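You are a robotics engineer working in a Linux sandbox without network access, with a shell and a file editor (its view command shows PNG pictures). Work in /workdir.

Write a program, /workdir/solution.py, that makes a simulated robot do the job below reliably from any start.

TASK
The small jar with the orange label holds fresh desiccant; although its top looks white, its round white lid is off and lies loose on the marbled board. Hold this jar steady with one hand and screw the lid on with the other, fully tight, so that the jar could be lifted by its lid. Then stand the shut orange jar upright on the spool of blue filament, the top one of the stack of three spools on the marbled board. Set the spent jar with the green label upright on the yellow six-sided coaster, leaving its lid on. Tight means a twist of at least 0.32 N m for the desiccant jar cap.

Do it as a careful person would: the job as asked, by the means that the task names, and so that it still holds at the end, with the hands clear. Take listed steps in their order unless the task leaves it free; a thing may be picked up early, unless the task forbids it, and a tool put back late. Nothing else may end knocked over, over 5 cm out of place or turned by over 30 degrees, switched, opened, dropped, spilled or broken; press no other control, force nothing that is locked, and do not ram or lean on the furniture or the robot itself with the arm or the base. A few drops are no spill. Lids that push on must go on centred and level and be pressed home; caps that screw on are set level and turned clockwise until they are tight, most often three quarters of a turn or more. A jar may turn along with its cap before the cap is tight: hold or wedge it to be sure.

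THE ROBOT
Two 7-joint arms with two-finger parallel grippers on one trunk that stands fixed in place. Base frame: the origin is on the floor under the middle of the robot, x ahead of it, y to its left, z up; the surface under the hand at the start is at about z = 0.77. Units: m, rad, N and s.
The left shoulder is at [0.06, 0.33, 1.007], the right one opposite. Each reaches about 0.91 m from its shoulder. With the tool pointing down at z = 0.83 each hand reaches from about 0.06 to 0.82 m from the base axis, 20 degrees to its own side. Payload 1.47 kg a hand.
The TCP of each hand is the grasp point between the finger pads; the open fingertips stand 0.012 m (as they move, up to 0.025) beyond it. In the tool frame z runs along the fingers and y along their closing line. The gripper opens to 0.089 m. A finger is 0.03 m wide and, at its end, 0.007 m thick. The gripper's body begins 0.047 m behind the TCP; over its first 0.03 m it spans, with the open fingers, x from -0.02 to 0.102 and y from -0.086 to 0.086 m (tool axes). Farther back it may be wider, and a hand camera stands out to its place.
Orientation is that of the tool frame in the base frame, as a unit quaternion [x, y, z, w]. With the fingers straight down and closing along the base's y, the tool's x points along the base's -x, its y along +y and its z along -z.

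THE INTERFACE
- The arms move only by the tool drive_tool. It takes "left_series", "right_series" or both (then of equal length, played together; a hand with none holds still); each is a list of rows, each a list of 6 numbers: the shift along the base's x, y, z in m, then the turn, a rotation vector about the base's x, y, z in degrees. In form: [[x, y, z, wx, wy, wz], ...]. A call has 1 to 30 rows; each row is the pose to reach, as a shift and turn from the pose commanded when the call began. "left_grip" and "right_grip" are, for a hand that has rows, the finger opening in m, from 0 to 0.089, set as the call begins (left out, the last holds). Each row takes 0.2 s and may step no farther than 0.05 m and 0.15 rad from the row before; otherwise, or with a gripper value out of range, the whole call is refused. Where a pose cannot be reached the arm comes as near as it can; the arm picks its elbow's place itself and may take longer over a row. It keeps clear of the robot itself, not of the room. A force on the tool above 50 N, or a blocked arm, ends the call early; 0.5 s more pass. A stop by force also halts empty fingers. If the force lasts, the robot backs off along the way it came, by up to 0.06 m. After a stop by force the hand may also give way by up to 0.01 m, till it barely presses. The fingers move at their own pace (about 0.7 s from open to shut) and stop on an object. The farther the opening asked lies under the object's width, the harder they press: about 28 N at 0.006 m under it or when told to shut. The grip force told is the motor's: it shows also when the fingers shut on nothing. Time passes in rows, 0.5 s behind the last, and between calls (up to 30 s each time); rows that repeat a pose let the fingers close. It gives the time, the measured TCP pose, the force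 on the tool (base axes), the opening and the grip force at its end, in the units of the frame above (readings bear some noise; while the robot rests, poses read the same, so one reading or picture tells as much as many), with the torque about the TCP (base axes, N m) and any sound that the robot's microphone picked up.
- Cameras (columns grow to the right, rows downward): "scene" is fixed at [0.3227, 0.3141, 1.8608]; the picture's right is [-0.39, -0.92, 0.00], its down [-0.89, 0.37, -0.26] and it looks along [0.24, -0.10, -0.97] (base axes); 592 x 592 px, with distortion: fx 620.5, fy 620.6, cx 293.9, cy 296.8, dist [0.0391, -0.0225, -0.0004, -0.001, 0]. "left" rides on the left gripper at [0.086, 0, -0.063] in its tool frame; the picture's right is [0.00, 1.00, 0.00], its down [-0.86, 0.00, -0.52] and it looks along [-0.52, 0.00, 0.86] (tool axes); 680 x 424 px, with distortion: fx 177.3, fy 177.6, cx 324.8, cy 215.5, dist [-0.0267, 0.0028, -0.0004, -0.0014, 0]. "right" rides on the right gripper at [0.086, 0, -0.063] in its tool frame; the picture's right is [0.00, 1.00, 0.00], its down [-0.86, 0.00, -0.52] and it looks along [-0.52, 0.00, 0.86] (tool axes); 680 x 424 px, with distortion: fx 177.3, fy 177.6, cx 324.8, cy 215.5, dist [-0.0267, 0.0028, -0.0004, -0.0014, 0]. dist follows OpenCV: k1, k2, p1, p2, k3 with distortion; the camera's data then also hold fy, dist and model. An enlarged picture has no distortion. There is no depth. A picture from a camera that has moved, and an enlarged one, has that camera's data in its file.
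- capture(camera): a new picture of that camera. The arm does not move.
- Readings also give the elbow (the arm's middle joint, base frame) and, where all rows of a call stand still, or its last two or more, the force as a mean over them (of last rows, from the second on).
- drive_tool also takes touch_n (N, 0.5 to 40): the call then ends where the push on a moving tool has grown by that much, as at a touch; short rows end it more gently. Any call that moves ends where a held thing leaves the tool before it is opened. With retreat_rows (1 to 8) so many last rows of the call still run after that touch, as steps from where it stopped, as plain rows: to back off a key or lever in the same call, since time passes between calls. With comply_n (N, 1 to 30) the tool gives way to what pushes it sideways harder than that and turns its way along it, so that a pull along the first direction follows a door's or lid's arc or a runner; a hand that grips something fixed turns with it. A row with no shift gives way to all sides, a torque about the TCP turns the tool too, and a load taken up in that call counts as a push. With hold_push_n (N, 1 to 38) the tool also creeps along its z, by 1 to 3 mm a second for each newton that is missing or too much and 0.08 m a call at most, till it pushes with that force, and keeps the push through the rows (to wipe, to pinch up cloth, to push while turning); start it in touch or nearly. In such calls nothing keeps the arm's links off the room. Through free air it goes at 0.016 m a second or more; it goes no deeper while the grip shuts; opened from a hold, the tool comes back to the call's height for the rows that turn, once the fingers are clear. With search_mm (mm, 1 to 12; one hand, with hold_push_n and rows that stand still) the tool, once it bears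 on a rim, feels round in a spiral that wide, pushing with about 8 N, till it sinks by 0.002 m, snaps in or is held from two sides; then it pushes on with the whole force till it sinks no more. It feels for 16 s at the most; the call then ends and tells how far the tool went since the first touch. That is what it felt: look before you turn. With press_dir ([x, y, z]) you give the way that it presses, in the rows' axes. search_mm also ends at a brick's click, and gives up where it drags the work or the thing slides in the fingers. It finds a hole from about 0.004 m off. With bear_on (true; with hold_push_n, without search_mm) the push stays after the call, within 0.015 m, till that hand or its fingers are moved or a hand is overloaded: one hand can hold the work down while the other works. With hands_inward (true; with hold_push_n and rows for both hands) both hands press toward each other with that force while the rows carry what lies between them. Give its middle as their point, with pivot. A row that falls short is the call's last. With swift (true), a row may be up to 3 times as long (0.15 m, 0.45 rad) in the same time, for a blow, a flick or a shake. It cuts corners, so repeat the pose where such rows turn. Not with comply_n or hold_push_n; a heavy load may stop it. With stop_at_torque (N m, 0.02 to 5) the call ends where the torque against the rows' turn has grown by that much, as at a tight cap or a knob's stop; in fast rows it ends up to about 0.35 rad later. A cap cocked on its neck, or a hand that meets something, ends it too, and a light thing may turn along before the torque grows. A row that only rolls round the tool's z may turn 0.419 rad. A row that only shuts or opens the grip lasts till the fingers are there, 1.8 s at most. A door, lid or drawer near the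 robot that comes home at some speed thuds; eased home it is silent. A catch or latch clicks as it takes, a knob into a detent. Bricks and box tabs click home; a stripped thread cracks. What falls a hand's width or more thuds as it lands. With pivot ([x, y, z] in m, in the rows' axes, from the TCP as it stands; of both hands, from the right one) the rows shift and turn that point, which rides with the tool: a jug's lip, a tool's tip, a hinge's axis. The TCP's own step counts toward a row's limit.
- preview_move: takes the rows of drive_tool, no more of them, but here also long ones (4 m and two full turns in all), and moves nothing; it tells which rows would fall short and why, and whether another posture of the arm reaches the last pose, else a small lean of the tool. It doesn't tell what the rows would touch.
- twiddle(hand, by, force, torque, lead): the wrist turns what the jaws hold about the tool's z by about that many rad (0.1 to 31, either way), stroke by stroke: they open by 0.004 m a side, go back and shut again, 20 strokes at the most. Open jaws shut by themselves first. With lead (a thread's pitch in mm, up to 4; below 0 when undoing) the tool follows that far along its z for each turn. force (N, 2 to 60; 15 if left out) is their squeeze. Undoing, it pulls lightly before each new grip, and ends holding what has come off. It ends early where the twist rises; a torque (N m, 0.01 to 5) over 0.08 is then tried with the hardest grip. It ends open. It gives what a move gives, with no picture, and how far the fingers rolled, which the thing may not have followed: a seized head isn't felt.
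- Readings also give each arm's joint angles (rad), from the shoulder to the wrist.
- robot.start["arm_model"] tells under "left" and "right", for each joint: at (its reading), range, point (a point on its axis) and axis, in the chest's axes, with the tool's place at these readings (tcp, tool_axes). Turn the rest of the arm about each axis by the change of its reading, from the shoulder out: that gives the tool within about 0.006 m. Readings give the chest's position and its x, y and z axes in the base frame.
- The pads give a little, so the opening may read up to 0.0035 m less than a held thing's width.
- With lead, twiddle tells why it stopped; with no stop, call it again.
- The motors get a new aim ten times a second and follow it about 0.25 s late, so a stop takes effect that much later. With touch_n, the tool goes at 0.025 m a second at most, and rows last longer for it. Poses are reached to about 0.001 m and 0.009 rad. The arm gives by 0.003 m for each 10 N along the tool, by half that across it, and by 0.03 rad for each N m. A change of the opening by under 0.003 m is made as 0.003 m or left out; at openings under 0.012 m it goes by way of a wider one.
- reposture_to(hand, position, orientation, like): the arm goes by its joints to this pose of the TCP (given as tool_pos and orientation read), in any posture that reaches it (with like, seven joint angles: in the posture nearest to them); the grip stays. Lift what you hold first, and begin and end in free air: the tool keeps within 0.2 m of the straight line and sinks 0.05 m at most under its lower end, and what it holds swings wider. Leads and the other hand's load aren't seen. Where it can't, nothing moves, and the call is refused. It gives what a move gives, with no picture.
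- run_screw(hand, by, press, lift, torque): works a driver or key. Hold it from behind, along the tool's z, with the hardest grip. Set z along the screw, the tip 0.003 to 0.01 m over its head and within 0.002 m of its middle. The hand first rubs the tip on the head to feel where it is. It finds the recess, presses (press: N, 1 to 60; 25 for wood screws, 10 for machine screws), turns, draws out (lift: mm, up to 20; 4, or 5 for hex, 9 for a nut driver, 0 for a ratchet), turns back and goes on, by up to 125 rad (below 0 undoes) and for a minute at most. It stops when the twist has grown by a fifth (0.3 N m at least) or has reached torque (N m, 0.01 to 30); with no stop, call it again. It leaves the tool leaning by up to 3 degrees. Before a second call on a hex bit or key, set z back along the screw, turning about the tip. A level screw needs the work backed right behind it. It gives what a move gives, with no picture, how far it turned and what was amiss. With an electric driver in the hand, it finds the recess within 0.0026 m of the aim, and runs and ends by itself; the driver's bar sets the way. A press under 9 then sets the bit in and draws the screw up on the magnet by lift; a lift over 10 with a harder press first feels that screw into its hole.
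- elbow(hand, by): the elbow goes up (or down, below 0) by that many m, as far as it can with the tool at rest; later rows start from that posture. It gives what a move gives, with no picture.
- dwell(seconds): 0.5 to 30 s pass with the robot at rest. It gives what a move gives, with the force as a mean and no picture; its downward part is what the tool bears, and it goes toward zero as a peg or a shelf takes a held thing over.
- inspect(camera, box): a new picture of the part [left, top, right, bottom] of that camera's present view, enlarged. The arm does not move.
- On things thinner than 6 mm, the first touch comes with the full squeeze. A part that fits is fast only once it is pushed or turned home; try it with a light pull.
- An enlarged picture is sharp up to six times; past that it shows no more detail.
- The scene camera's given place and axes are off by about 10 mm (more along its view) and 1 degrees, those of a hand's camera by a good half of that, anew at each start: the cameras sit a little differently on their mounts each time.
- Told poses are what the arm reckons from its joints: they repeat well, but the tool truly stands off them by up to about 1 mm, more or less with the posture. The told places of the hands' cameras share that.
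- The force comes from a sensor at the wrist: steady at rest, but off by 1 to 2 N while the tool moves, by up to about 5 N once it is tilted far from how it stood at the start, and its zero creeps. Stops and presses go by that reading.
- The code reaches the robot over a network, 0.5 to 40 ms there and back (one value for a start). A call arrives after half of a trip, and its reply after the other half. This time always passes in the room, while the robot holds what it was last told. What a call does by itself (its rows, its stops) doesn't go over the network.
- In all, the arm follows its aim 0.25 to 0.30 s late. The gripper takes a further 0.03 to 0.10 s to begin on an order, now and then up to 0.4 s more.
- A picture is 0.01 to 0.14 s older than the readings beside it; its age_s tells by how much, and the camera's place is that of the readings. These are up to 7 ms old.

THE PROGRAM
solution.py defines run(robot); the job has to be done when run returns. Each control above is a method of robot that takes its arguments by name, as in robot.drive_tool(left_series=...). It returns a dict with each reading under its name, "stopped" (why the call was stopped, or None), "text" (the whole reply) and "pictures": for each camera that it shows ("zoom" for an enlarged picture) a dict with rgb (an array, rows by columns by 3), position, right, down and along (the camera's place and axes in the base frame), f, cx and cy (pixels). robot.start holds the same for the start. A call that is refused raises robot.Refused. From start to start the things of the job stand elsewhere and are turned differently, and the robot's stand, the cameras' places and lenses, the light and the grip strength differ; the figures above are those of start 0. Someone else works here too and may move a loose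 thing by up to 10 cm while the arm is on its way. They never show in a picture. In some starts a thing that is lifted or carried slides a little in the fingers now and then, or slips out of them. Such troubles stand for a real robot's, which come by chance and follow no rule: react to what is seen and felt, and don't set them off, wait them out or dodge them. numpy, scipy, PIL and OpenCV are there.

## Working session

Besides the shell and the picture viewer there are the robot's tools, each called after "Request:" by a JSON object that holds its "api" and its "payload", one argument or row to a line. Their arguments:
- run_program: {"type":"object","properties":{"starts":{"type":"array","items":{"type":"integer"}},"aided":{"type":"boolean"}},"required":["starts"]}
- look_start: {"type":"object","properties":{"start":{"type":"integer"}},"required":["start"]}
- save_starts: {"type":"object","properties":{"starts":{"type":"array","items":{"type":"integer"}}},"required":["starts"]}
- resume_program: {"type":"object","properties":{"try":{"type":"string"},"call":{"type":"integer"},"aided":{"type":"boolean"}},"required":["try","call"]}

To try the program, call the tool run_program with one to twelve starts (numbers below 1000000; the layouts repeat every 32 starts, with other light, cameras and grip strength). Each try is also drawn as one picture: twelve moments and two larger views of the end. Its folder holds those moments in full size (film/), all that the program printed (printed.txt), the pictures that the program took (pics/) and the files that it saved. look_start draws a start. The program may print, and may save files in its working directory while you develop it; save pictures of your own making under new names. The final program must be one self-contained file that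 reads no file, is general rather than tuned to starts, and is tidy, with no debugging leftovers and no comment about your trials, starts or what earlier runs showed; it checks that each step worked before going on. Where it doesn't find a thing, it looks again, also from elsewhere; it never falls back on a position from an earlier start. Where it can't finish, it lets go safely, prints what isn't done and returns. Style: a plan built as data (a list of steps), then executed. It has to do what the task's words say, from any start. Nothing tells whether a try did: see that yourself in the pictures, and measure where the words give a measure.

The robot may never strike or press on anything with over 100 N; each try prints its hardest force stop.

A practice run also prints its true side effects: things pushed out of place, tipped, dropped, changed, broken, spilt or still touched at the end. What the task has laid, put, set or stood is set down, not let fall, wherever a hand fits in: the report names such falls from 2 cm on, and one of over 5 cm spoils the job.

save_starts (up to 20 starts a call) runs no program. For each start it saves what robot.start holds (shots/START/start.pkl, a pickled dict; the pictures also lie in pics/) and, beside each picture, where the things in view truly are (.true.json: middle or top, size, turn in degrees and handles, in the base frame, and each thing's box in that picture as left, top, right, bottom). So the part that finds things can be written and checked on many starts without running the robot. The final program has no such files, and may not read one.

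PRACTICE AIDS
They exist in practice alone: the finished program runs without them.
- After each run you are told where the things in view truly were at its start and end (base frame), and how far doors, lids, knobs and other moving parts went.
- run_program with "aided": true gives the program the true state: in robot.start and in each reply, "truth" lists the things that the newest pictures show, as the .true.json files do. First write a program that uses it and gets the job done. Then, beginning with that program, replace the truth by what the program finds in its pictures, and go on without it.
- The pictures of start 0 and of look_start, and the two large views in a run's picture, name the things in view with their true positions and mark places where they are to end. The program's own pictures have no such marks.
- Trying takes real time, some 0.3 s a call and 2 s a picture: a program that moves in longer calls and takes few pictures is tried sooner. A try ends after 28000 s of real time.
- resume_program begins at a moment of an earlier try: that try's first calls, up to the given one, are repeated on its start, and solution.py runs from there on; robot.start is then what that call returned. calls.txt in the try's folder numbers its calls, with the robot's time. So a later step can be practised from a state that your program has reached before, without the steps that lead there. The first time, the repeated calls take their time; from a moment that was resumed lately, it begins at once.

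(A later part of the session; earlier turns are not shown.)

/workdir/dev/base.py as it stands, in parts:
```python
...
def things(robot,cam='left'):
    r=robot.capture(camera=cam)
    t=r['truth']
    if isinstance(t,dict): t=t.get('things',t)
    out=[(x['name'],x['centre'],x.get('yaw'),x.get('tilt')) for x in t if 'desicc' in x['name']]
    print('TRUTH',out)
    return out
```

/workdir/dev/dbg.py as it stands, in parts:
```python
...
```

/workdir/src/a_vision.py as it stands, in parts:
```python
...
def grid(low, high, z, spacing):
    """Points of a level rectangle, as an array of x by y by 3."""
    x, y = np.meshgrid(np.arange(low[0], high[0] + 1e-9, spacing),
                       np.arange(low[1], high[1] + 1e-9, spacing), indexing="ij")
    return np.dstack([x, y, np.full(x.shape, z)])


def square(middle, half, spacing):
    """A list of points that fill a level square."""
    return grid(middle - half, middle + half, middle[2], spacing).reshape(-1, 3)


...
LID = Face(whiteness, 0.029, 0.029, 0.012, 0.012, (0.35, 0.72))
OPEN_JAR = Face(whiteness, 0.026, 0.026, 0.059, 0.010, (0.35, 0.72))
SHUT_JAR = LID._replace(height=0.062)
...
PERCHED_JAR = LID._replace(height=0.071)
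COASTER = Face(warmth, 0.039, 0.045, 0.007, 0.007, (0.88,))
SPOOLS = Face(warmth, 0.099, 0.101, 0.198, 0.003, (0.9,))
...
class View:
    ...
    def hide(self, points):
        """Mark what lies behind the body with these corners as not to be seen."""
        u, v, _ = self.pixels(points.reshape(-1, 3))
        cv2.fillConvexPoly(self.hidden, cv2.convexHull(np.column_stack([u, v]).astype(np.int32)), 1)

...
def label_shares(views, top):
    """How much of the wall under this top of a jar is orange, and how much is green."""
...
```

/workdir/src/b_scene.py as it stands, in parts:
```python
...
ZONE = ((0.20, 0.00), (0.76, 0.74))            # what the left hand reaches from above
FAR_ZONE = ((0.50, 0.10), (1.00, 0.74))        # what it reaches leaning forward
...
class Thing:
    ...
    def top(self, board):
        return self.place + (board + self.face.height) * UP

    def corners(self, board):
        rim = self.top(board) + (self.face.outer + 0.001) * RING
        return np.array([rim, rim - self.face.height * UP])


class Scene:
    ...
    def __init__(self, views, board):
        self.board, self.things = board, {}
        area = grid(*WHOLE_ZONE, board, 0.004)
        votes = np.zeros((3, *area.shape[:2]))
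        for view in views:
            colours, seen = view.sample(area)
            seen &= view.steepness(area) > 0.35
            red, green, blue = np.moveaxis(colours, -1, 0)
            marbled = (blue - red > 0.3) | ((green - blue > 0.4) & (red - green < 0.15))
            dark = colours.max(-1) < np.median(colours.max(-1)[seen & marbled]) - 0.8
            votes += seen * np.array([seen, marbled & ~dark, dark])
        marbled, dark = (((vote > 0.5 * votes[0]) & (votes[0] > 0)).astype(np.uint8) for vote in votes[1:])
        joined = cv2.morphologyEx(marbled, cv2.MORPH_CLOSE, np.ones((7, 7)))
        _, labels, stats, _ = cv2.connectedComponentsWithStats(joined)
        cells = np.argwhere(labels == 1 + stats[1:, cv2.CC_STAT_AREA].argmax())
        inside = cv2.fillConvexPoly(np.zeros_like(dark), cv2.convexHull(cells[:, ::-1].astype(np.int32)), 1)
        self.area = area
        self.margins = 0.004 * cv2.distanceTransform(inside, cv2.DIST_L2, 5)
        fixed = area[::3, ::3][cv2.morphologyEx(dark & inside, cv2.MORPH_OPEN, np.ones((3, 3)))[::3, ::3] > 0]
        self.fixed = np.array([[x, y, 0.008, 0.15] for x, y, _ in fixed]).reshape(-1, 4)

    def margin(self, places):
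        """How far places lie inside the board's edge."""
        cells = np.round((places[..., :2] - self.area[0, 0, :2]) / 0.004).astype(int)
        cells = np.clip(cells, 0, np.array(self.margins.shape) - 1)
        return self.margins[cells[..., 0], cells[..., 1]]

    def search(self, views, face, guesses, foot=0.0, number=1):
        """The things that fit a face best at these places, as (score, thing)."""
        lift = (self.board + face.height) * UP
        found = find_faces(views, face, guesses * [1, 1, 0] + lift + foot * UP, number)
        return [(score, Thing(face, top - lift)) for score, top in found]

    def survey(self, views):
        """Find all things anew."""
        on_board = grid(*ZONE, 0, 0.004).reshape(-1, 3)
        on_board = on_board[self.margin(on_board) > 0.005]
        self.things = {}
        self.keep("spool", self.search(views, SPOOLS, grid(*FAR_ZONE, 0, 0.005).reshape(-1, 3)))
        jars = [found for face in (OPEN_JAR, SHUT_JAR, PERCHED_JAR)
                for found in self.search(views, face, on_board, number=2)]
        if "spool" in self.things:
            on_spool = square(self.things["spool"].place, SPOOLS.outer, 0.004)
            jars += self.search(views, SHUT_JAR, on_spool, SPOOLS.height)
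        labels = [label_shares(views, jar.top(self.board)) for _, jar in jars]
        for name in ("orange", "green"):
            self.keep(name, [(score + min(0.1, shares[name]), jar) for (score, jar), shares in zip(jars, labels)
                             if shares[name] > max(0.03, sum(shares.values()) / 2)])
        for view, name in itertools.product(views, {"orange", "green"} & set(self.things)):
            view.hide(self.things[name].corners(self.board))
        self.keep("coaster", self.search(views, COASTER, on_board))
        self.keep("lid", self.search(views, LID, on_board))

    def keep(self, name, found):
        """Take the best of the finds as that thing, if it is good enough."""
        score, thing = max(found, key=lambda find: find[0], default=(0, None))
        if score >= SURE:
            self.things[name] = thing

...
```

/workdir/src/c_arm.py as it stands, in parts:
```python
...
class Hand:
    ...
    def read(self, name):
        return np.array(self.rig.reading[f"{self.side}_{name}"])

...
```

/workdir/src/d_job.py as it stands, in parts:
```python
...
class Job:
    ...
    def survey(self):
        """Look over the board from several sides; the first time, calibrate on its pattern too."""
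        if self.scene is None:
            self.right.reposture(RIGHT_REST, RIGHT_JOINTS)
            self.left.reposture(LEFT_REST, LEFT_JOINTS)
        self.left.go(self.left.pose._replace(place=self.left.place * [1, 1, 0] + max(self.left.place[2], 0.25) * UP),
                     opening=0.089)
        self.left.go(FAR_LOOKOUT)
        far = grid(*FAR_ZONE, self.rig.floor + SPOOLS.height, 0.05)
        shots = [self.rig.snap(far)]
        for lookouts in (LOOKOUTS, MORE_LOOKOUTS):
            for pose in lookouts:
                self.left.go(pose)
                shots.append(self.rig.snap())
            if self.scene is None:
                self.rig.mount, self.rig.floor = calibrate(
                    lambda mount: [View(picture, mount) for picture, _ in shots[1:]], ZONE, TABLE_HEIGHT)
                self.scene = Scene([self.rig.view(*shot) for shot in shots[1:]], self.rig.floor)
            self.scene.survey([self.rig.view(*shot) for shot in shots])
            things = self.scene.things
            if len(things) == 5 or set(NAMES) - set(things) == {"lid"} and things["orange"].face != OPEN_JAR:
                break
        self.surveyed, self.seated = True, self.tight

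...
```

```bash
            if load:
                middle = blend(start, goal, 0.5)
                for radius, side in itertools.product((0.04, 0.08, 0.12), RING[::2]):
                    if self.scene.margin(middle.place + radius * side) > 0.04:
                        yield [shifted(middle, radius * side), goal]
            for height in (max(start.place[2], goal.place[2]), HOVER + 0.015, 0.2, 0.32):
                yield [lifted(start, height), lifted(goal, height), goal]

        needed = min(0.012, gap([start]), gap([goal])) - 0.002
        for way in ways():
            legs = list(zip([start] + way, way))
            if gap([blend(a, b, part) for a, b in legs for part in np.linspace(0, 1, 16)]) >= needed:
                for a, b in legs:
                    if b is goal or np.linalg.norm(a.place - b.place) > 0.002 or abs(a.heading - b.heading) > 1:
                        self.left.go(b, 0.025 if load else 0.04, None if load else opening)
                        self.check_load()
                return
        raise Trouble("there is no free way for the hand")

    def hover(self, name, pose_for, opening=OPEN):
        """Go to a pose that depends on a thing's place, following the thing if it has been moved."""
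        for _ in range(4):
            pose = pose_for(self.scene[name].place)
            self.travel(pose, opening)
            if self.sight(name):
                return pose
        raise Trouble(f"{NAMES[name]} does not stay in one place")

    # Taking and setting down -----------------------------------------------------------------

    def check_load(self):
        if self.load and not HELD[0] < self.left.width < HELD[1]:
            raise Trouble(f"{NAMES[self.load.name]} is not in the hand")

    def take(self, name, depth, lift):
        """Shut the fingers on a thing whose foot is this deep under the TCP, and lift it."""
        self.left.grip(SHUT)
        self.load = Load(name, depth, self.left.pose)
        self.check_load()
        self.left.go(shifted(self.left.pose, lift * UP), 0.01)
        self.check_load()

    def take_jar(self, name, lean=0.0, headings=range(-30, -215, -10)):
        def above(place):
            def poses(heading):
                return [Pose(place + height * UP, heading, lean) for height in (HOVER, JAR_GRIP)]
            return poses(self.best_heading(poses, OPEN, (name,), headings))[0]

        pose = self.hover(name, above)
        self.left.creep(shifted(pose, (JAR_GRIP - HOVER) * UP))
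        self.take(name, JAR_GRIP, 0.022)

    def set_down(self, pose):
        """Lower the load till it bears on something, at about this pose."""
        if not self.left.feel(shifted(pose, -0.012 * UP)):
            raise Trouble(f"nothing is there to bear {NAMES[self.load.name]}")
        self.check_load()

    def let_go(self, foot):
        """Open the fingers on a load whose foot now is at this height, and rise clear of it."""
        thing, pose = self.scene[self.load.name], self.left.pose
        thing.place = np.array([*pose.place[:2], foot])
        self.load = None
        self.left.grip(AJAR)
        self.left.go(shifted(pose, (foot + HOVER - pose.place[2]) * UP), 0.015)

    def put_jar(self, place, target=None):
        """Set the held jar down, fingers down, at a place on the board or on the target there."""
        name = self.load.name

        def above(place):
            def poses(heading):
                return [Pose(place + (JAR_GRIP + height) * UP, heading, 0.0) for height in (0.022, 0.0)]
            return poses(self.best_heading(poses, AJAR, (name, target), liked=self.left.pose.heading))[0]

        if target:
            pose = self.hover(target, above)
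        else:
            pose = above(place)
            self.travel(pose)
        self.set_down(shifted(pose, -0.022 * UP))
        self.let_go(0.003 if target else 0.0)
        self.sight(name)

    def recover(self):
        """Put back what is held, let go, and take both hands up."""
        self.surveyed = False
        if self.load and HELD[0] < self.left.width < HELD[1]:
            try:
                self.travel(shifted(self.load.origin, 0.02 * UP))
                self.left.feel(shifted(self.load.origin, -0.012 * UP))
            except Trouble:
                self.left.feel(self.left.pose._replace(place=self.left.place * [1, 1, 0]))
        self.load = None
        self.left.grip(max(AJAR, self.left.width))
        self.back_off()

    def back_off(self):
        """Take the open left hand up and away from the jar, then the right hand off it."""
        pose = self.left.pose
        if pose.place[2] < 0.2:
            away = self.left.rotation.apply([0, 0, -0.05 if self.holding else 0.0])
            self.left.go(shifted(pose, away), 0.015)
            self.left.go(shifted(pose, away * [1, 1, 0] + max(away[2], HOVER + 0.02 - pose.place[2]) * UP), 0.02)
        if self.holding:
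            pose = self.right.pose
            self.right.grip(OPEN)
            back = shifted(pose, -0.08 * horizontal(pose.heading) + 0.015 * UP)
            self.right.go(back, 0.015)
            self.right.go(back._replace(place=back.place * [1, 1, 0] + 0.15 * UP))
            self.right.go(RIGHT_REST)
            self.holding = False

    # The work place --------------------------------------------------------------------------

    @staticmethod
    def holding_pose(place, heading, back=0.006):
        return Pose(place * [1, 1, 0] - back * horizontal(heading) + 0.026 * UP, float(heading), HOLD_LEAN)

    def screwing_pose(self, place, heading, top):
        """The pose that grips the lid of a jar at a place, the lid's top being at this height."""
        pose = Pose(place * [1, 1, 0] + (top - 0.01) * UP, float(heading), SCREW_LEAN)
        return shifted(pose, -self.left.attitude(pose).apply([0.007, 0, 0.02]))

    def work_room(self, place):
        """The room for holding, shutting and taking away a jar at a place, and the holder's heading."""
        without = ("orange", "lid")
        away = max(self.room_for([Pose(place + JAR_GRIP * UP, heading, REACH_LEAN)], OPEN, without)
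                   for heading in range(-60, -170, -20))
        options = []
        for heading in HOLD_HEADINGS:
            holding = [self.holding_pose(place, heading, back) for back in (0.006, 0.04, 0.08)]
            turning = [self.screwing_pose(place, heading - 180 + turn * STROKE, SHUT_JAR.height)
                       for turn in (-0.5, -0.25, 0, 0.25, 0.5)]
            options.append((min(self.room_for(holding, OPEN, without, self.right) - 0.005, away, 0.015,
                                self.room_for(turning, AJAR, without), self.scene.margin(place) - 0.035), heading))
        return max(options, key=lambda option: option[0])

    def jar_has_room(self):
        if self.tight or "orange" not in self.scene.things:
            return self.tight
        place = self.scene["orange"].place
        inside = np.all((place[:2] > np.array(WORK_ZONE[0]) - 0.005) & (place[:2] < np.array(WORK_ZONE[1]) + 0.005))
        return inside and self.work_room(place)[0] >= 0.007

    def move_jar_to_work_place(self):
        def merit(place):
            beside = room(np.array([[*place, SHUT_JAR.outer]]), self.scene.posts(("orange",)))
            return (min(self.work_room(place)[0], beside - 0.01) + 0.05 * min(self.scene.margin(place), 0.1)
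                    - 0.02 * apart(place, self.scene["orange"].place))

        self.take_jar("orange")
        self.put_jar(max(grid(*WORK_ZONE, 0, 0.02).reshape(-1, 3), key=merit))

    # The lid ---------------------------------------------------------------------------------

    def set_lid(self):
        """Lay the lid on the neck, and see from above that it has sunk into its seat."""
        jar = self.scene["orange"]
        if "lid" in self.scene.things or jar.face == OPEN_JAR:
            jar.face = OPEN_JAR
            self.take_lid()
            self.lay_lid()
        elif not self.lid_looks_seated():
            self.retake_lid()
            self.lay_lid()
        self.seated = self.seated or self.lid_looks_seated()

    def lid_heading(self, lid, height):
        jar = self.scene["orange"].place

        def poses(heading):
            return [self.over(lid, heading), Pose(lid * [1, 1, 0] + height * UP, heading, 0.0), self.over(jar, heading)]

        return self.best_heading(poses, AJAR, ("lid",) if height < 0.05 else ("lid", "orange"))

    def take_lid(self):
        def above(place):
            heading = self.lid_heading(place, LID_GRIP)
            self.measure("lid", heading)
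            return Pose(self.scene["lid"].place + HOVER * UP, heading, 0.0)

        pose = self.hover("lid", above, AJAR)
        self.left.go(shifted(pose, (0.075 - HOVER) * UP), 0.015)
        touched = self.left.feel(shifted(pose, (FINGERTIP - 0.008 - HOVER) * UP))
        felt = self.left.place[2] - FINGERTIP
        if not touched or abs(self.rig.floor + felt - self.scene.board) > 0.006:
            raise Trouble("the fingers did not come down on the board beside the lid")
        self.rig.floor += felt
        self.left.go(shifted(pose, (LID_GRIP - HOVER) * UP))
        self.take("lid", LID_GRIP, 0.02)

    def retake_lid(self):
        jar = self.scene["orange"]
        foot = jar.face.height - LID.height
        pose = Pose(jar.place + HOVER * UP, self.left.pose.heading, 0.0)
        self.travel(pose, AJAR)
        self.left.creep(shifted(pose, (foot + LID_GRIP - HOVER) * UP))
        self.scene.things["lid"] = Thing(LID, jar.place + foot * UP)
        jar.face = OPEN_JAR
        self.take("lid", LID_GRIP, 0.025)

    def lay_lid(self):
        heading = self.left.pose.heading
        self.measure("orange", heading)
        jar = self.scene["orange"]
        seat = Pose(jar.place + (SEATED_JAR.height - LID.height + LID_GRIP) * UP, round(heading), 0.0)
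        self.left.go(shifted(seat, 0.024 * UP), 0.02)
        self.left.go(shifted(seat, 0.018 * UP))
        self.set_down(seat)
        self.let_go(0.0)
        del self.scene.things["lid"]
        jar.face = SEATED_JAR

    def lid_looks_seated(self):
        jar = self.scene["orange"]
        jar.face = SEATED_JAR
        heading = self.best_heading(lambda heading: [self.over(jar.place, heading)], AJAR, (),
                                    liked=self.left.pose.heading)
        height = self.measure("orange", heading)
        self.seated = height < SEATED_JAR.height + 0.0025
        if not self.seated:
            self.scene["orange"].face = PERCHED_JAR
        return self.seated

    def hold_jar(self, heading):
        """Grip the jar's body from the side, just over the board, while the left hand watches."""
        place = self.scene["orange"].place
        watching = self.screwing_pose(place, heading - 180, SEATED_JAR.height)
        self.travel(shifted(watching, self.left.attitude(watching).apply([0, 0, -0.07])), AJAR)
        ready = self.holding_pose(place, heading, 0.08)
        self.holding = True
        self.right.go(shifted(ready, 0.11 * UP), opening=OPEN)
        self.check_jar_stayed()
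        self.right.go(shifted(ready, 0.05 * UP), 0.02)
        if not self.right.feel(shifted(ready, -0.012 * UP)) or self.right.place[2] > 0.029:
            raise Trouble("the right hand did not come down on the board")
        rise = (self.right.place[2] + 0.003 - ready.place[2]) * UP
        self.right.go(shifted(ready, rise))
        self.check_jar_stayed()
        self.right.creep(shifted(self.holding_pose(place, heading), rise))
        self.right.grip(SHUT)
        if not HELD[0] < self.right.width < HELD[1]:
            raise Trouble("the right hand has not got the jar")
        self.check_jar_stayed()

    def check_jar_stayed(self):
        if not self.sight("orange"):
            raise Trouble("the orange jar has been moved")

    def moments(self):
        """The clockwise twist about the jar's axis as each of the wrists feels it."""
        axis = self.scene["orange"].place
        return np.array([sign * (hand.read("ft_torque") + np.cross(hand.place - axis, hand.read("wrist_force")))[2]
                         for hand, sign in ((self.left, 1), (self.right, -1))])

    def turn_lid(self, angle, rate, **options):
        """Turn the gripped lid clockwise about the jar's axis, following the thread."""
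        count = int(np.ceil(angle / rate))
        parts = [min(1, (k + 1) / count) for k in range(count + 1)]
        pivot = (self.scene["orange"].place - self.left.place) * [1, 1, 0]
        return self.left.drive([[0, 0, -PITCH * angle / 360 * part, 0, 0, -angle * part] for part in parts],
                               pivot=pivot.tolist(), **options)

    def screw_lid(self):
        """Hold the jar and turn the lid, stroke by stroke, till both wrists feel it tight."""
        place = self.scene["orange"].place
        heading = self.work_room(place)[1]
        first, last = heading - 180 + STROKE / 2, heading - 180 - STROKE / 2
        self.hold_jar(heading)
        turned, twists = 0.0, []
        while not self.is_tight(twists):
            if turned > 900:
                self.seated = False
                raise Trouble("the lid does not take the thread")
            top = max(SHUT_JAR.height, SEATED_JAR.height - PITCH * turned / 360)
            self.left.grip(0.068)
            self.left.go(self.screwing_pose(place, first, top), 0.015)
            zero = self.moments()
            self.left.grip(SHUT)
            if not HELD[0] < self.left.width < HELD[1]:
                raise Trouble("the left hand has not got the lid")
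            self.left.drive([[0, 0, -0.0012, 0, 0, 0]])
            while self.left.pose.heading > last + 2 and not self.is_tight(twists):
                if max(twists[-4:], default=0) > 0.13:
                    self.turn_lid(2.5, 2.5)
                else:
                    self.turn_lid(self.left.pose.heading - last, 4, stop_at_torque=0.15)
                twists.append(min(self.moments() - zero))
            turned += first - self.left.pose.heading
        self.check_lid_holds()
        self.tight = True
        self.scene["orange"].face = SHUT_JAR
        print(f"the lid is tight after {turned:.0f} degrees, at {max(twists):.2f} N m")
        self.left.grip(AJAR)
        self.back_off()

    @staticmethod
    def is_tight(twists):
        """Whether the twist has reached its aim, or stays high while a grip slips."""
        return max(twists, default=0) >= AIM or len(twists) > 8 and min(twists[-8:]) >= TIGHT

    def check_lid_holds(self):
        """Pull lightly at the lid of the held jar: it must bear more than the jar's weight."""
        self.left.grip(0.068)
        before = self.left.read("wrist_force")[2]
        self.left.grip(SHUT)
        self.left.drive([[0, 0, 0.0025, 0, 0, 0]] * 3)
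        pull = before - self.left.read("wrist_force")[2]
        self.left.drive([[0, 0, -0.0025, 0, 0, 0]])
        if pull < 2.0:
            self.seated = False
            raise Trouble("the lid does not hold when pulled")

    # The jars' last places -------------------------------------------------------------------

    def orange_is_on_spool(self):
        things = self.scene.things
        return self.tight and "orange" in things and things["orange"].place[2] > SPOOLS.height / 2

    def stand_on_spool(self):
        """Stand the jar on the top flange, on the near side of the hub's hole."""
        def above(place, back=0.045):
            heading = np.degrees(np.arctan2(place[1] - 0.33, place[0] - 0.06)) - 15
            return Pose(place - back * horizontal(heading) + (SPOOLS.height + JAR_GRIP + 0.025) * UP,
                        heading, REACH_LEAN)

        before = above(self.scene["spool"].place, 0.17)
        self.take_jar("orange", REACH_LEAN, range(-60, -170, -10))
        self.travel(before)
        pose = self.hover("spool", above)
        self.set_down(shifted(pose, -0.025 * UP))
        self.let_go(SPOOLS.height)
        self.sight("orange")
        self.left.go(shifted(before, (HOVER - JAR_GRIP) * UP))

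    def green_is_on_coaster(self):
        things = self.scene.things
        return {"green", "coaster"} <= set(things) and apart(things["green"].place, things["coaster"].place) < 0.008

    def set_on_coaster(self):
        place = self.scene["coaster"].place
        self.take_jar("green")
        self.put_jar(place, "coaster")

    def check_result(self):
        self.survey()
        self.left.go(LEFT_REST)
        self.checked = self.orange_is_on_spool() and self.green_is_on_coaster()


# ---------------------------------------------------------------------------------------------
# The plan: what to do, how, how to tell that it is done, and whether it needs the step before.

Step = namedtuple("Step", "words act is_done follows")

PLAN = [
    Step("find the things", Job.survey, lambda job: job.surveyed, False),
    Step("stand the orange jar where both hands can work", Job.move_jar_to_work_place, Job.jar_has_room, False),
    Step("set the lid on the orange jar", Job.set_lid, lambda job: job.seated, True),
    Step("hold the orange jar and screw its lid tight", Job.screw_lid, lambda job: job.tight, True),
    Step("stand the orange jar on the blue spool", Job.stand_on_spool, Job.orange_is_on_spool, True),
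    Step("set the green jar on the coaster", Job.set_on_coaster, Job.green_is_on_coaster, False),
    Step("clear the hands and check the result", Job.check_result, lambda job: job.checked, False),
]
MOST_TRIES = 5


def next_step(job, tries):
    """The first step that is not done and can still be tried."""
    blocked = False
    for step in PLAN:
        if step.is_done(job):
            blocked = False
        elif tries[step] >= MOST_TRIES * (3 if step is PLAN[0] else 1) or (blocked and step.follows):
            if step is PLAN[0]:
                return None
            blocked = True
        else:
            return step
    return None


def run(robot):
    job, tries = Job(robot), dict.fromkeys(PLAN, 0)
    while step := next_step(job, tries):
        tries[step] += 1
        try:
            step.act(job)
        except (Trouble, robot.Refused) as trouble:
            print(f"{step.words}: {trouble}")
            try:
                job.recover()
            except (Trouble, robot.Refused) as trouble:
                print(f"while letting go: {trouble}")
    undone = [step.words for step in PLAN if not (job.scene and step.is_done(job))]
    print("not done: " + "; ".join(undone) if undone else "all done")
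E
cat > dev/dbg.py <<'E'


# ---- development logging (not part of the final program)
import time as _time, pickle as _pk
_LOG=open('log.txt','w'); _TR={}; _SURV=[]
np.set_printoptions(precision=4,suppress=True,linewidth=220)
def _log(*a): print(*a,file=_LOG,flush=True)
def _truth(r):
    t=r.get('truth')
    if t is None: return
    if isinstance(t,dict): t=t.get('things',[])
    _TR['now']=[(x['name'][-3:],[round(1000*c) for c in x['centre']],x.get('yaw'),x.get('tilt')) for x in t if 'desicc' in x['name'] or 'coaster' in x['name']]
class _Spy:
    def __init__(s,r): s._r=r; s.n=0
    def __getattr__(s,k):
        f=getattr(s._r,k)
        if k in('start','Refused') or not callable(f): return f
        def g(**a):
            s.n+=1
            try: r=f(**a)
            except s._r.Refused as e:
                _log('  #%d'%s.n,k,'REFUSED',e); raise
            _truth(r)
            if k=='preview_move':
                if 'every row' not in r['text']: _log('  #%d'%s.n,'preview',r['text'][:200].replace('\n',' '))
            elif 't' in r:
                h=a.get('hand') or ('left' if 'left_series' in a else 'right')
                o={x:y for x,y in a.items() if 'series' not in x and x not in('pivot','position','orientation','like')}
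                known=('t:','left_','right_','chest','left joints','right joints','stopped')
                extra=[x[:150] for x in r['text'].split('\n') if x and not x.startswith(known)]
                _log('  #%d t%.1f'%(s.n,r['t']),h[0],r[h+'_tool_pos'],'w',r[h+'_gripper_width'],'F',r[h+'_wrist_force'],'Tz',r['left_ft_torque'][2],r['right_ft_torque'][2],o,(r['stopped'] or '')[:110],extra or '', 'q',np.round(r[h+'_joint angles'],1).tolist())
            elif k=='capture': _log('  #%d'%s.n,'cap',_TR.get('now',''))
            return r
        return g
def _wrap(cls,name,show=True):
    f=getattr(cls,name)
    def g(self,*a,**k):
        _log('>',name,*[x for x in a if isinstance(x,(str,float,int,np.ndarray))])
        try: r=f(self,*a,**k)
        except Trouble as e:
            _log('!',name,e); raise
        if r is not None: _log('<',name,r)
        if name=='survey' and cls is Job: _log('things',{n:(t.place.round(4).tolist(),t.face.height) for n,t in self.scene.things.items()},'mount',self.rig.mount,'board',self.scene.board)
        if name in('measure','sight'): _log('  place',self.scene.things[a[0]].place)
        return r
    setattr(cls,name,g)
for _n in 'survey sight measure best_heading take let_go recover move_jar_to_work_place set_lid screw_lid stand_on_spool set_on_coaster check_result hold_jar check_lid_holds'.split(): _wrap(Job,_n)
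PLAN=[s._replace(act=getattr(Job,s.act.__name__)) for s in PLAN]
_search=Scene.search
def _s(self,views,face,guesses,foot=0.0,number=1):
    r=_search(self,views,face,guesses,foot,number); _log('  search h%.3f'%face.height,[(round(float(sc),2),t.place.round(3).tolist()) for sc,t in r]); return r
Scene.search=_s
_ssurvey=Scene.survey
def _ss(self,views):
    _SURV.append(dict(board=self.board,views=[(v.picture,v.origin,v.axes,v.hidden.copy()) for v in views],truth=_TR.get('now')))
    _pk.dump(_SURV,open('surveys.pkl','wb')); return _ssurvey(self,views)
Scene.survey=_ss
_md=measure_disc
def measure_disc(view,face,top):
    r=_md(view,face,top); _log('  disc',r[0],round(r[1],2)); return r
_run=run
def run(robot):
    t=_time.time(); spy=_Spy(robot); _truth(robot.start)
    try: _run(spy)
    finally: print('calls',spy.n,'real',round(_time.time()-t))
E
cat > mk.sh <<'E'
#!/bin/sh
cd /workdir
cat src/a_vision.py src/b_scene.py src/c_arm.py src/d_job.py > solution.py
[ "$1" = final ] || cat dev/dbg.py $1 >> solution.py
python3 -c "import ast;ast.parse(open('solution.py').read())" && wc -l solution.py
E
chmod +x mk.sh && ./mk.sh
cat > dev/v6.py <<'E'
import pickle,time,sys
sys.path.insert(0,'.')
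for f in 'a_vision b_scene'.split(): exec(open(f'src/{f}.py').read())
from mont import mont
from PIL import Image
CAL=pickle.load(open('dev/cal.pkl','rb')); ims=[]
for s in CAL:
    D=pickle.load(open(f'runs/010_start{s}/data.pkl','rb')); m,z=CAL[s]; t=time.time()
    V=[View(D[i]['pic'],m) for i in (0,1,2,3,4,6)]
    sc=Scene(V[:5],z); sc.survey(V)
    print(s,{n:(t.place.round(3).tolist(),t.face.height) for n,t in sc.things.items()},len(sc.fixed),round(time.time()-t,1))
    im=(np.exp(V[0].sample(sc.area)[0])-10).clip(0,255).astype(np.uint8); im[sc.margins==0]//=3
    for x,y,_,_ in sc.fixed: cv2.circle(im,(int((y+.3)/.004),int((x-.16)/.004)),1,(255,0,0),-1)
    ims.append(im)
Image.fromarray(mont(ims,5)).save('m0.png')
E
python3 dev/v6.py
```

```text
1094 solution.py
1 {'orange': ([0.371, 0.283, 0.0], 0.059), 'green': ([0.5, 0.42, 0.0], 0.062), 'lid': ([0.472, 0.423, 0.0], 0.012)} 2 4.4
2 {'orange': ([0.404, 0.289, 0.0], 0.059), 'green': ([0.5, 0.417, 0.0], 0.062), 'coaster': ([0.393, 0.459, 0.0], 0.007), 'lid': ([0.471, 0.422, 0.0], 0.012)} 2 4.9
3 {'spool': ([0.817, 0.384, 0.0], 0.198), 'orange': ([0.416, 0.329, 0.0], 0.059), 'green': ([0.501, 0.42, 0.0], 0.062), 'coaster': ([0.445, 0.548, 0.0], 0.007), 'lid': ([0.39, 0.2, 0.0], 0.012)} 6 5.2
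6 {'orange': ([0.408, 0.387, 0.0], 0.059), 'green': ([0.5, 0.419, 0.0], 0.062), 'coaster': ([0.485, 0.546, 0.0], 0.007), 'lid': ([0.391, 0.198, 0.0], 0.012)} 8 5.0
7 {'orange': ([0.327, 0.437, 0.0], 0.059), 'green': ([0.45, 0.47, 0.0], 0.062), 'coaster': ([0.436, 0.612, 0.0], 0.007), 'lid': ([0.341, 0.249, 0.0], 0.012)} 22 6.2
```

View /workdir/m0.png

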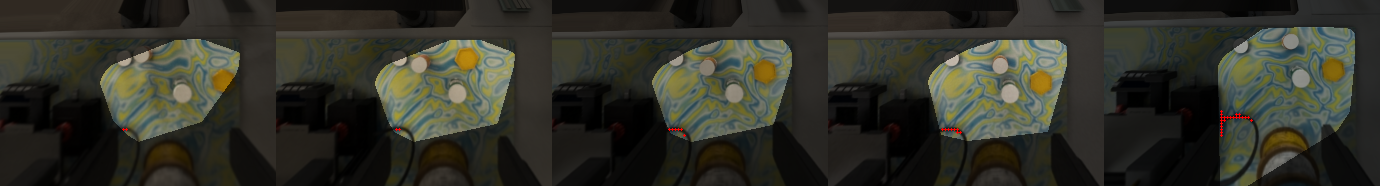

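```bash
cd /workdir && python3 - <<'E'
s=open('src/b_scene.py').read()
s=s.replace("marbled = (blue - red > 0.3) | ((green - blue > 0.4) & (red - green < 0.15))","marbled = (green - red > 0.2) | ((green - blue > 0.35) & (red - green < 0.13))")
s=s.replace("(vote > 0.5 * votes[0])","(vote >= 0.5 * votes[0])").replace("np.ones((7, 7))","np.ones((11, 11))")
a=s.index("    def survey(self, views)"); b=s.index("    def keep(")
s=s[:a]+'''    def survey(self, far_views, views):
        """Find all things anew: those on the board in the views, the spool's top in the far views."""
        on_board = grid(*ZONE, 0, 0.004).reshape(-1, 3)
        on_board = on_board[self.margin(on_board) > 0.005]
        self.things = {}
        self.keep("spool", self.search(far_views, SPOOLS, grid(*FAR_ZONE, 0, 0.005).reshape(-1, 3)))
        jars = [found for face in (OPEN_JAR, SHUT_JAR, PERCHED_JAR)
                for found in self.search(views, face, on_board, number=2)]
        if "spool" in self.things:
            on_spool = square(self.things["spool"].place, SPOOLS.outer, 0.004)
            jars += self.search(far_views, SHUT_JAR, on_spool, SPOOLS.height)
        labels = [label_shares(far_views + views, jar.top(self.board)) for _, jar in jars]
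        for name in ("orange", "green"):
            self.keep(name, [(score, jar) for (score, jar), shares in zip(jars, labels)
                             if shares[name] > max(0.03, sum(shares.values()) / 2)])
        free = on_board
        for jar in (self.things[name] for name in ("orange", "green") if name in self.things):
            free = free[np.linalg.norm(free - jar.place, axis=1) > 0.055]
            for view in views:
                view.hide(jar.corners(self.board))
        self.keep("coaster", self.search(views, COASTER, on_board))
        self.keep("lid", self.search(views, LID, free))

'''+s[b:]
open('src/b_scene.py','w').write(s)
s=open('src/d_job.py').read()
s=s.replace("            self.scene.survey([self.rig.view(*shot) for shot in shots])\n","            views = [self.rig.view(*shot) for shot in shots]\n            self.scene.survey(views[:1], views[1:])\n")
open('src/d_job.py','w').write(s)
s=open('dev/dbg.py').read()
s=s.replace("def _ss(self,views):","def _ss(self,far,views):").replace("for v in views],truth","for v in far+views],truth").replace("_ssurvey(self,views)","_ssurvey(self,far,views)")
open('dev/dbg.py','w').write(s)
E
./mk.sh
```

```text
1098 solution.py
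```

Request:
{"api": "run_program", "payload": {
  "starts": [3],
  "aided": true
}}

```text
start 3: the program ran to its end; ended at 765 s after 483 calls; force stops 0; side effects: coaster was pushed out of place; picture: runs/011_start3/film.png
truly, at the start (base frame, m): desiccant jar middle [0.415, 0.329, 0.815], turned 84.0 degrees; filament spool middle [0.815, 0.382, 0.951], turned -10.0 degrees; desiccant jar middle [0.5, 0.42, 0.815], turned -90.0 degrees; hexagon coaster middle [0.442, 0.546, 0.789], turned 97.0 degrees; desiccant jar cap middle [0.5, 0.42, 0.842], turned -90.0 degrees; first filament printer head middle [0.646, 0.07, 0.945], slid to 0.0 (shut 0.0, open 0.235)
truly, at the end (base frame, m): desiccant jar middle [0.395, 0.312, 0.815], turned 81.0 degrees; filament spool middle [0.815, 0.382, 0.951], turned -10.0 degrees; desiccant jar middle [0.414, 0.62, 0.822], turned -79.0 degrees; hexagon coaster middle [0.41, 0.619, 0.789], turned 97.0 degrees; first filament printer home button middle [0.494, -0.105, 0.821], slid to -0.0 (shut 0.0, open 0.003); first filament printer heat button middle [0.494, -0.131, 0.821], slid to -0.0 (shut 0.0, open 0.003); first filament printer feed button middle [0.494, -0.156, 0.821], slid to -0.0 (shut 0.0, open 0.003); memory stick middle [0.523, 0.03, 0.812], turned 90.0 degrees; first filament printer print button middle [0.494, -0.182, 0.821], slid to -0.0 (shut 0.0, open 0.003); first filament printer stop button middle [0.494, -0.207, 0.821], slid to -0.0 (shut 0.0, open 0.003); first filament printer file button middle [0.52, -0.21, 0.836], slid to -0.0 (shut 0.0, open 0.003); desiccant jar cap middle [0.395, 0.312, 0.842], turned 11.0 degrees; first filament printer first levelling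 wheel middle [0.62, 0.035, 0.853], turned to 0.0 degrees (shut -90.0, open 90.0); first filament printer head middle [0.646, 0.07, 0.945], slid to 0.0 (shut 0.0, open 0.235); first filament printer second levelling wheel middle [0.62, -0.141, 0.853], turned to 0.0 degrees (shut -90.0, open 90.0); first filament printer power switch middle [0.605, -0.198, 0.838], turned to -9.0 degrees (shut -9.0, open 9.0)
truly, parts that move: first filament printer head slides from 0 (shut) to 235 (open) mm: 0 at the start, 0 to 0 on the way, 0 at the end; first filament printer home button slides from 0 (shut) to 3 (open) mm: -0 at the start, -0 to -0 on the way, -0 at the end; first filament printer heat button slides from 0 (shut) to 3 (open) mm: -0 at the start, -0 to -0 on the way, -0 at the end; first filament printer feed button slides from 0 (shut) to 3 (open) mm: -0 at the start, -0 to -0 on the way, -0 at the end; first filament printer print button slides from 0 (shut) to 3 (open) mm: -0 at the start, -0 to -0 on the way, -0 at the end; first filament printer stop button slides from 0 (shut) to 3 (open) mm: -0 at the start, -0 to -0 on the way, -0 at the end; first filament printer file button slides from 0 (shut) to 3 (open) mm: -0 at the start, -0 to -0 on the way, -0 at the end; first filament printer first levelling wheel turns from -90 (shut) to 90 (open) degrees: 0 at the start, 0 to 0 on the way, 0 at the end
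set the lid on the orange jar: stopped in row 4 (left hand): the held thing left the tool; the commanded pose is now the measured one
hold the orange jar and screw its lid tight: stopped in row 6 (left hand): the torque grew by the amount asked; the commanded pose is now the measured one
hold the orange jar and screw its lid tight: the orange jar has been moved
hold the orange jar and screw its lid tight: stopped in row 9 (left hand): the torque grew by the amount asked; the commanded pose is now the measured one
hold the orange jar and screw its lid tight: the orange jar has been moved
set the green jar on the coaster: the coaster is no longer where it was
set the green jar on the coaster: the coaster does not stay in one place
set the green jar on the coaster: the coaster is no longer where it was
not done: set the lid on the orange jar; hold the orange jar and screw its lid tight; stand the orange jar on the blue spool; clear the hands and check the result
calls 483 real 4946
```

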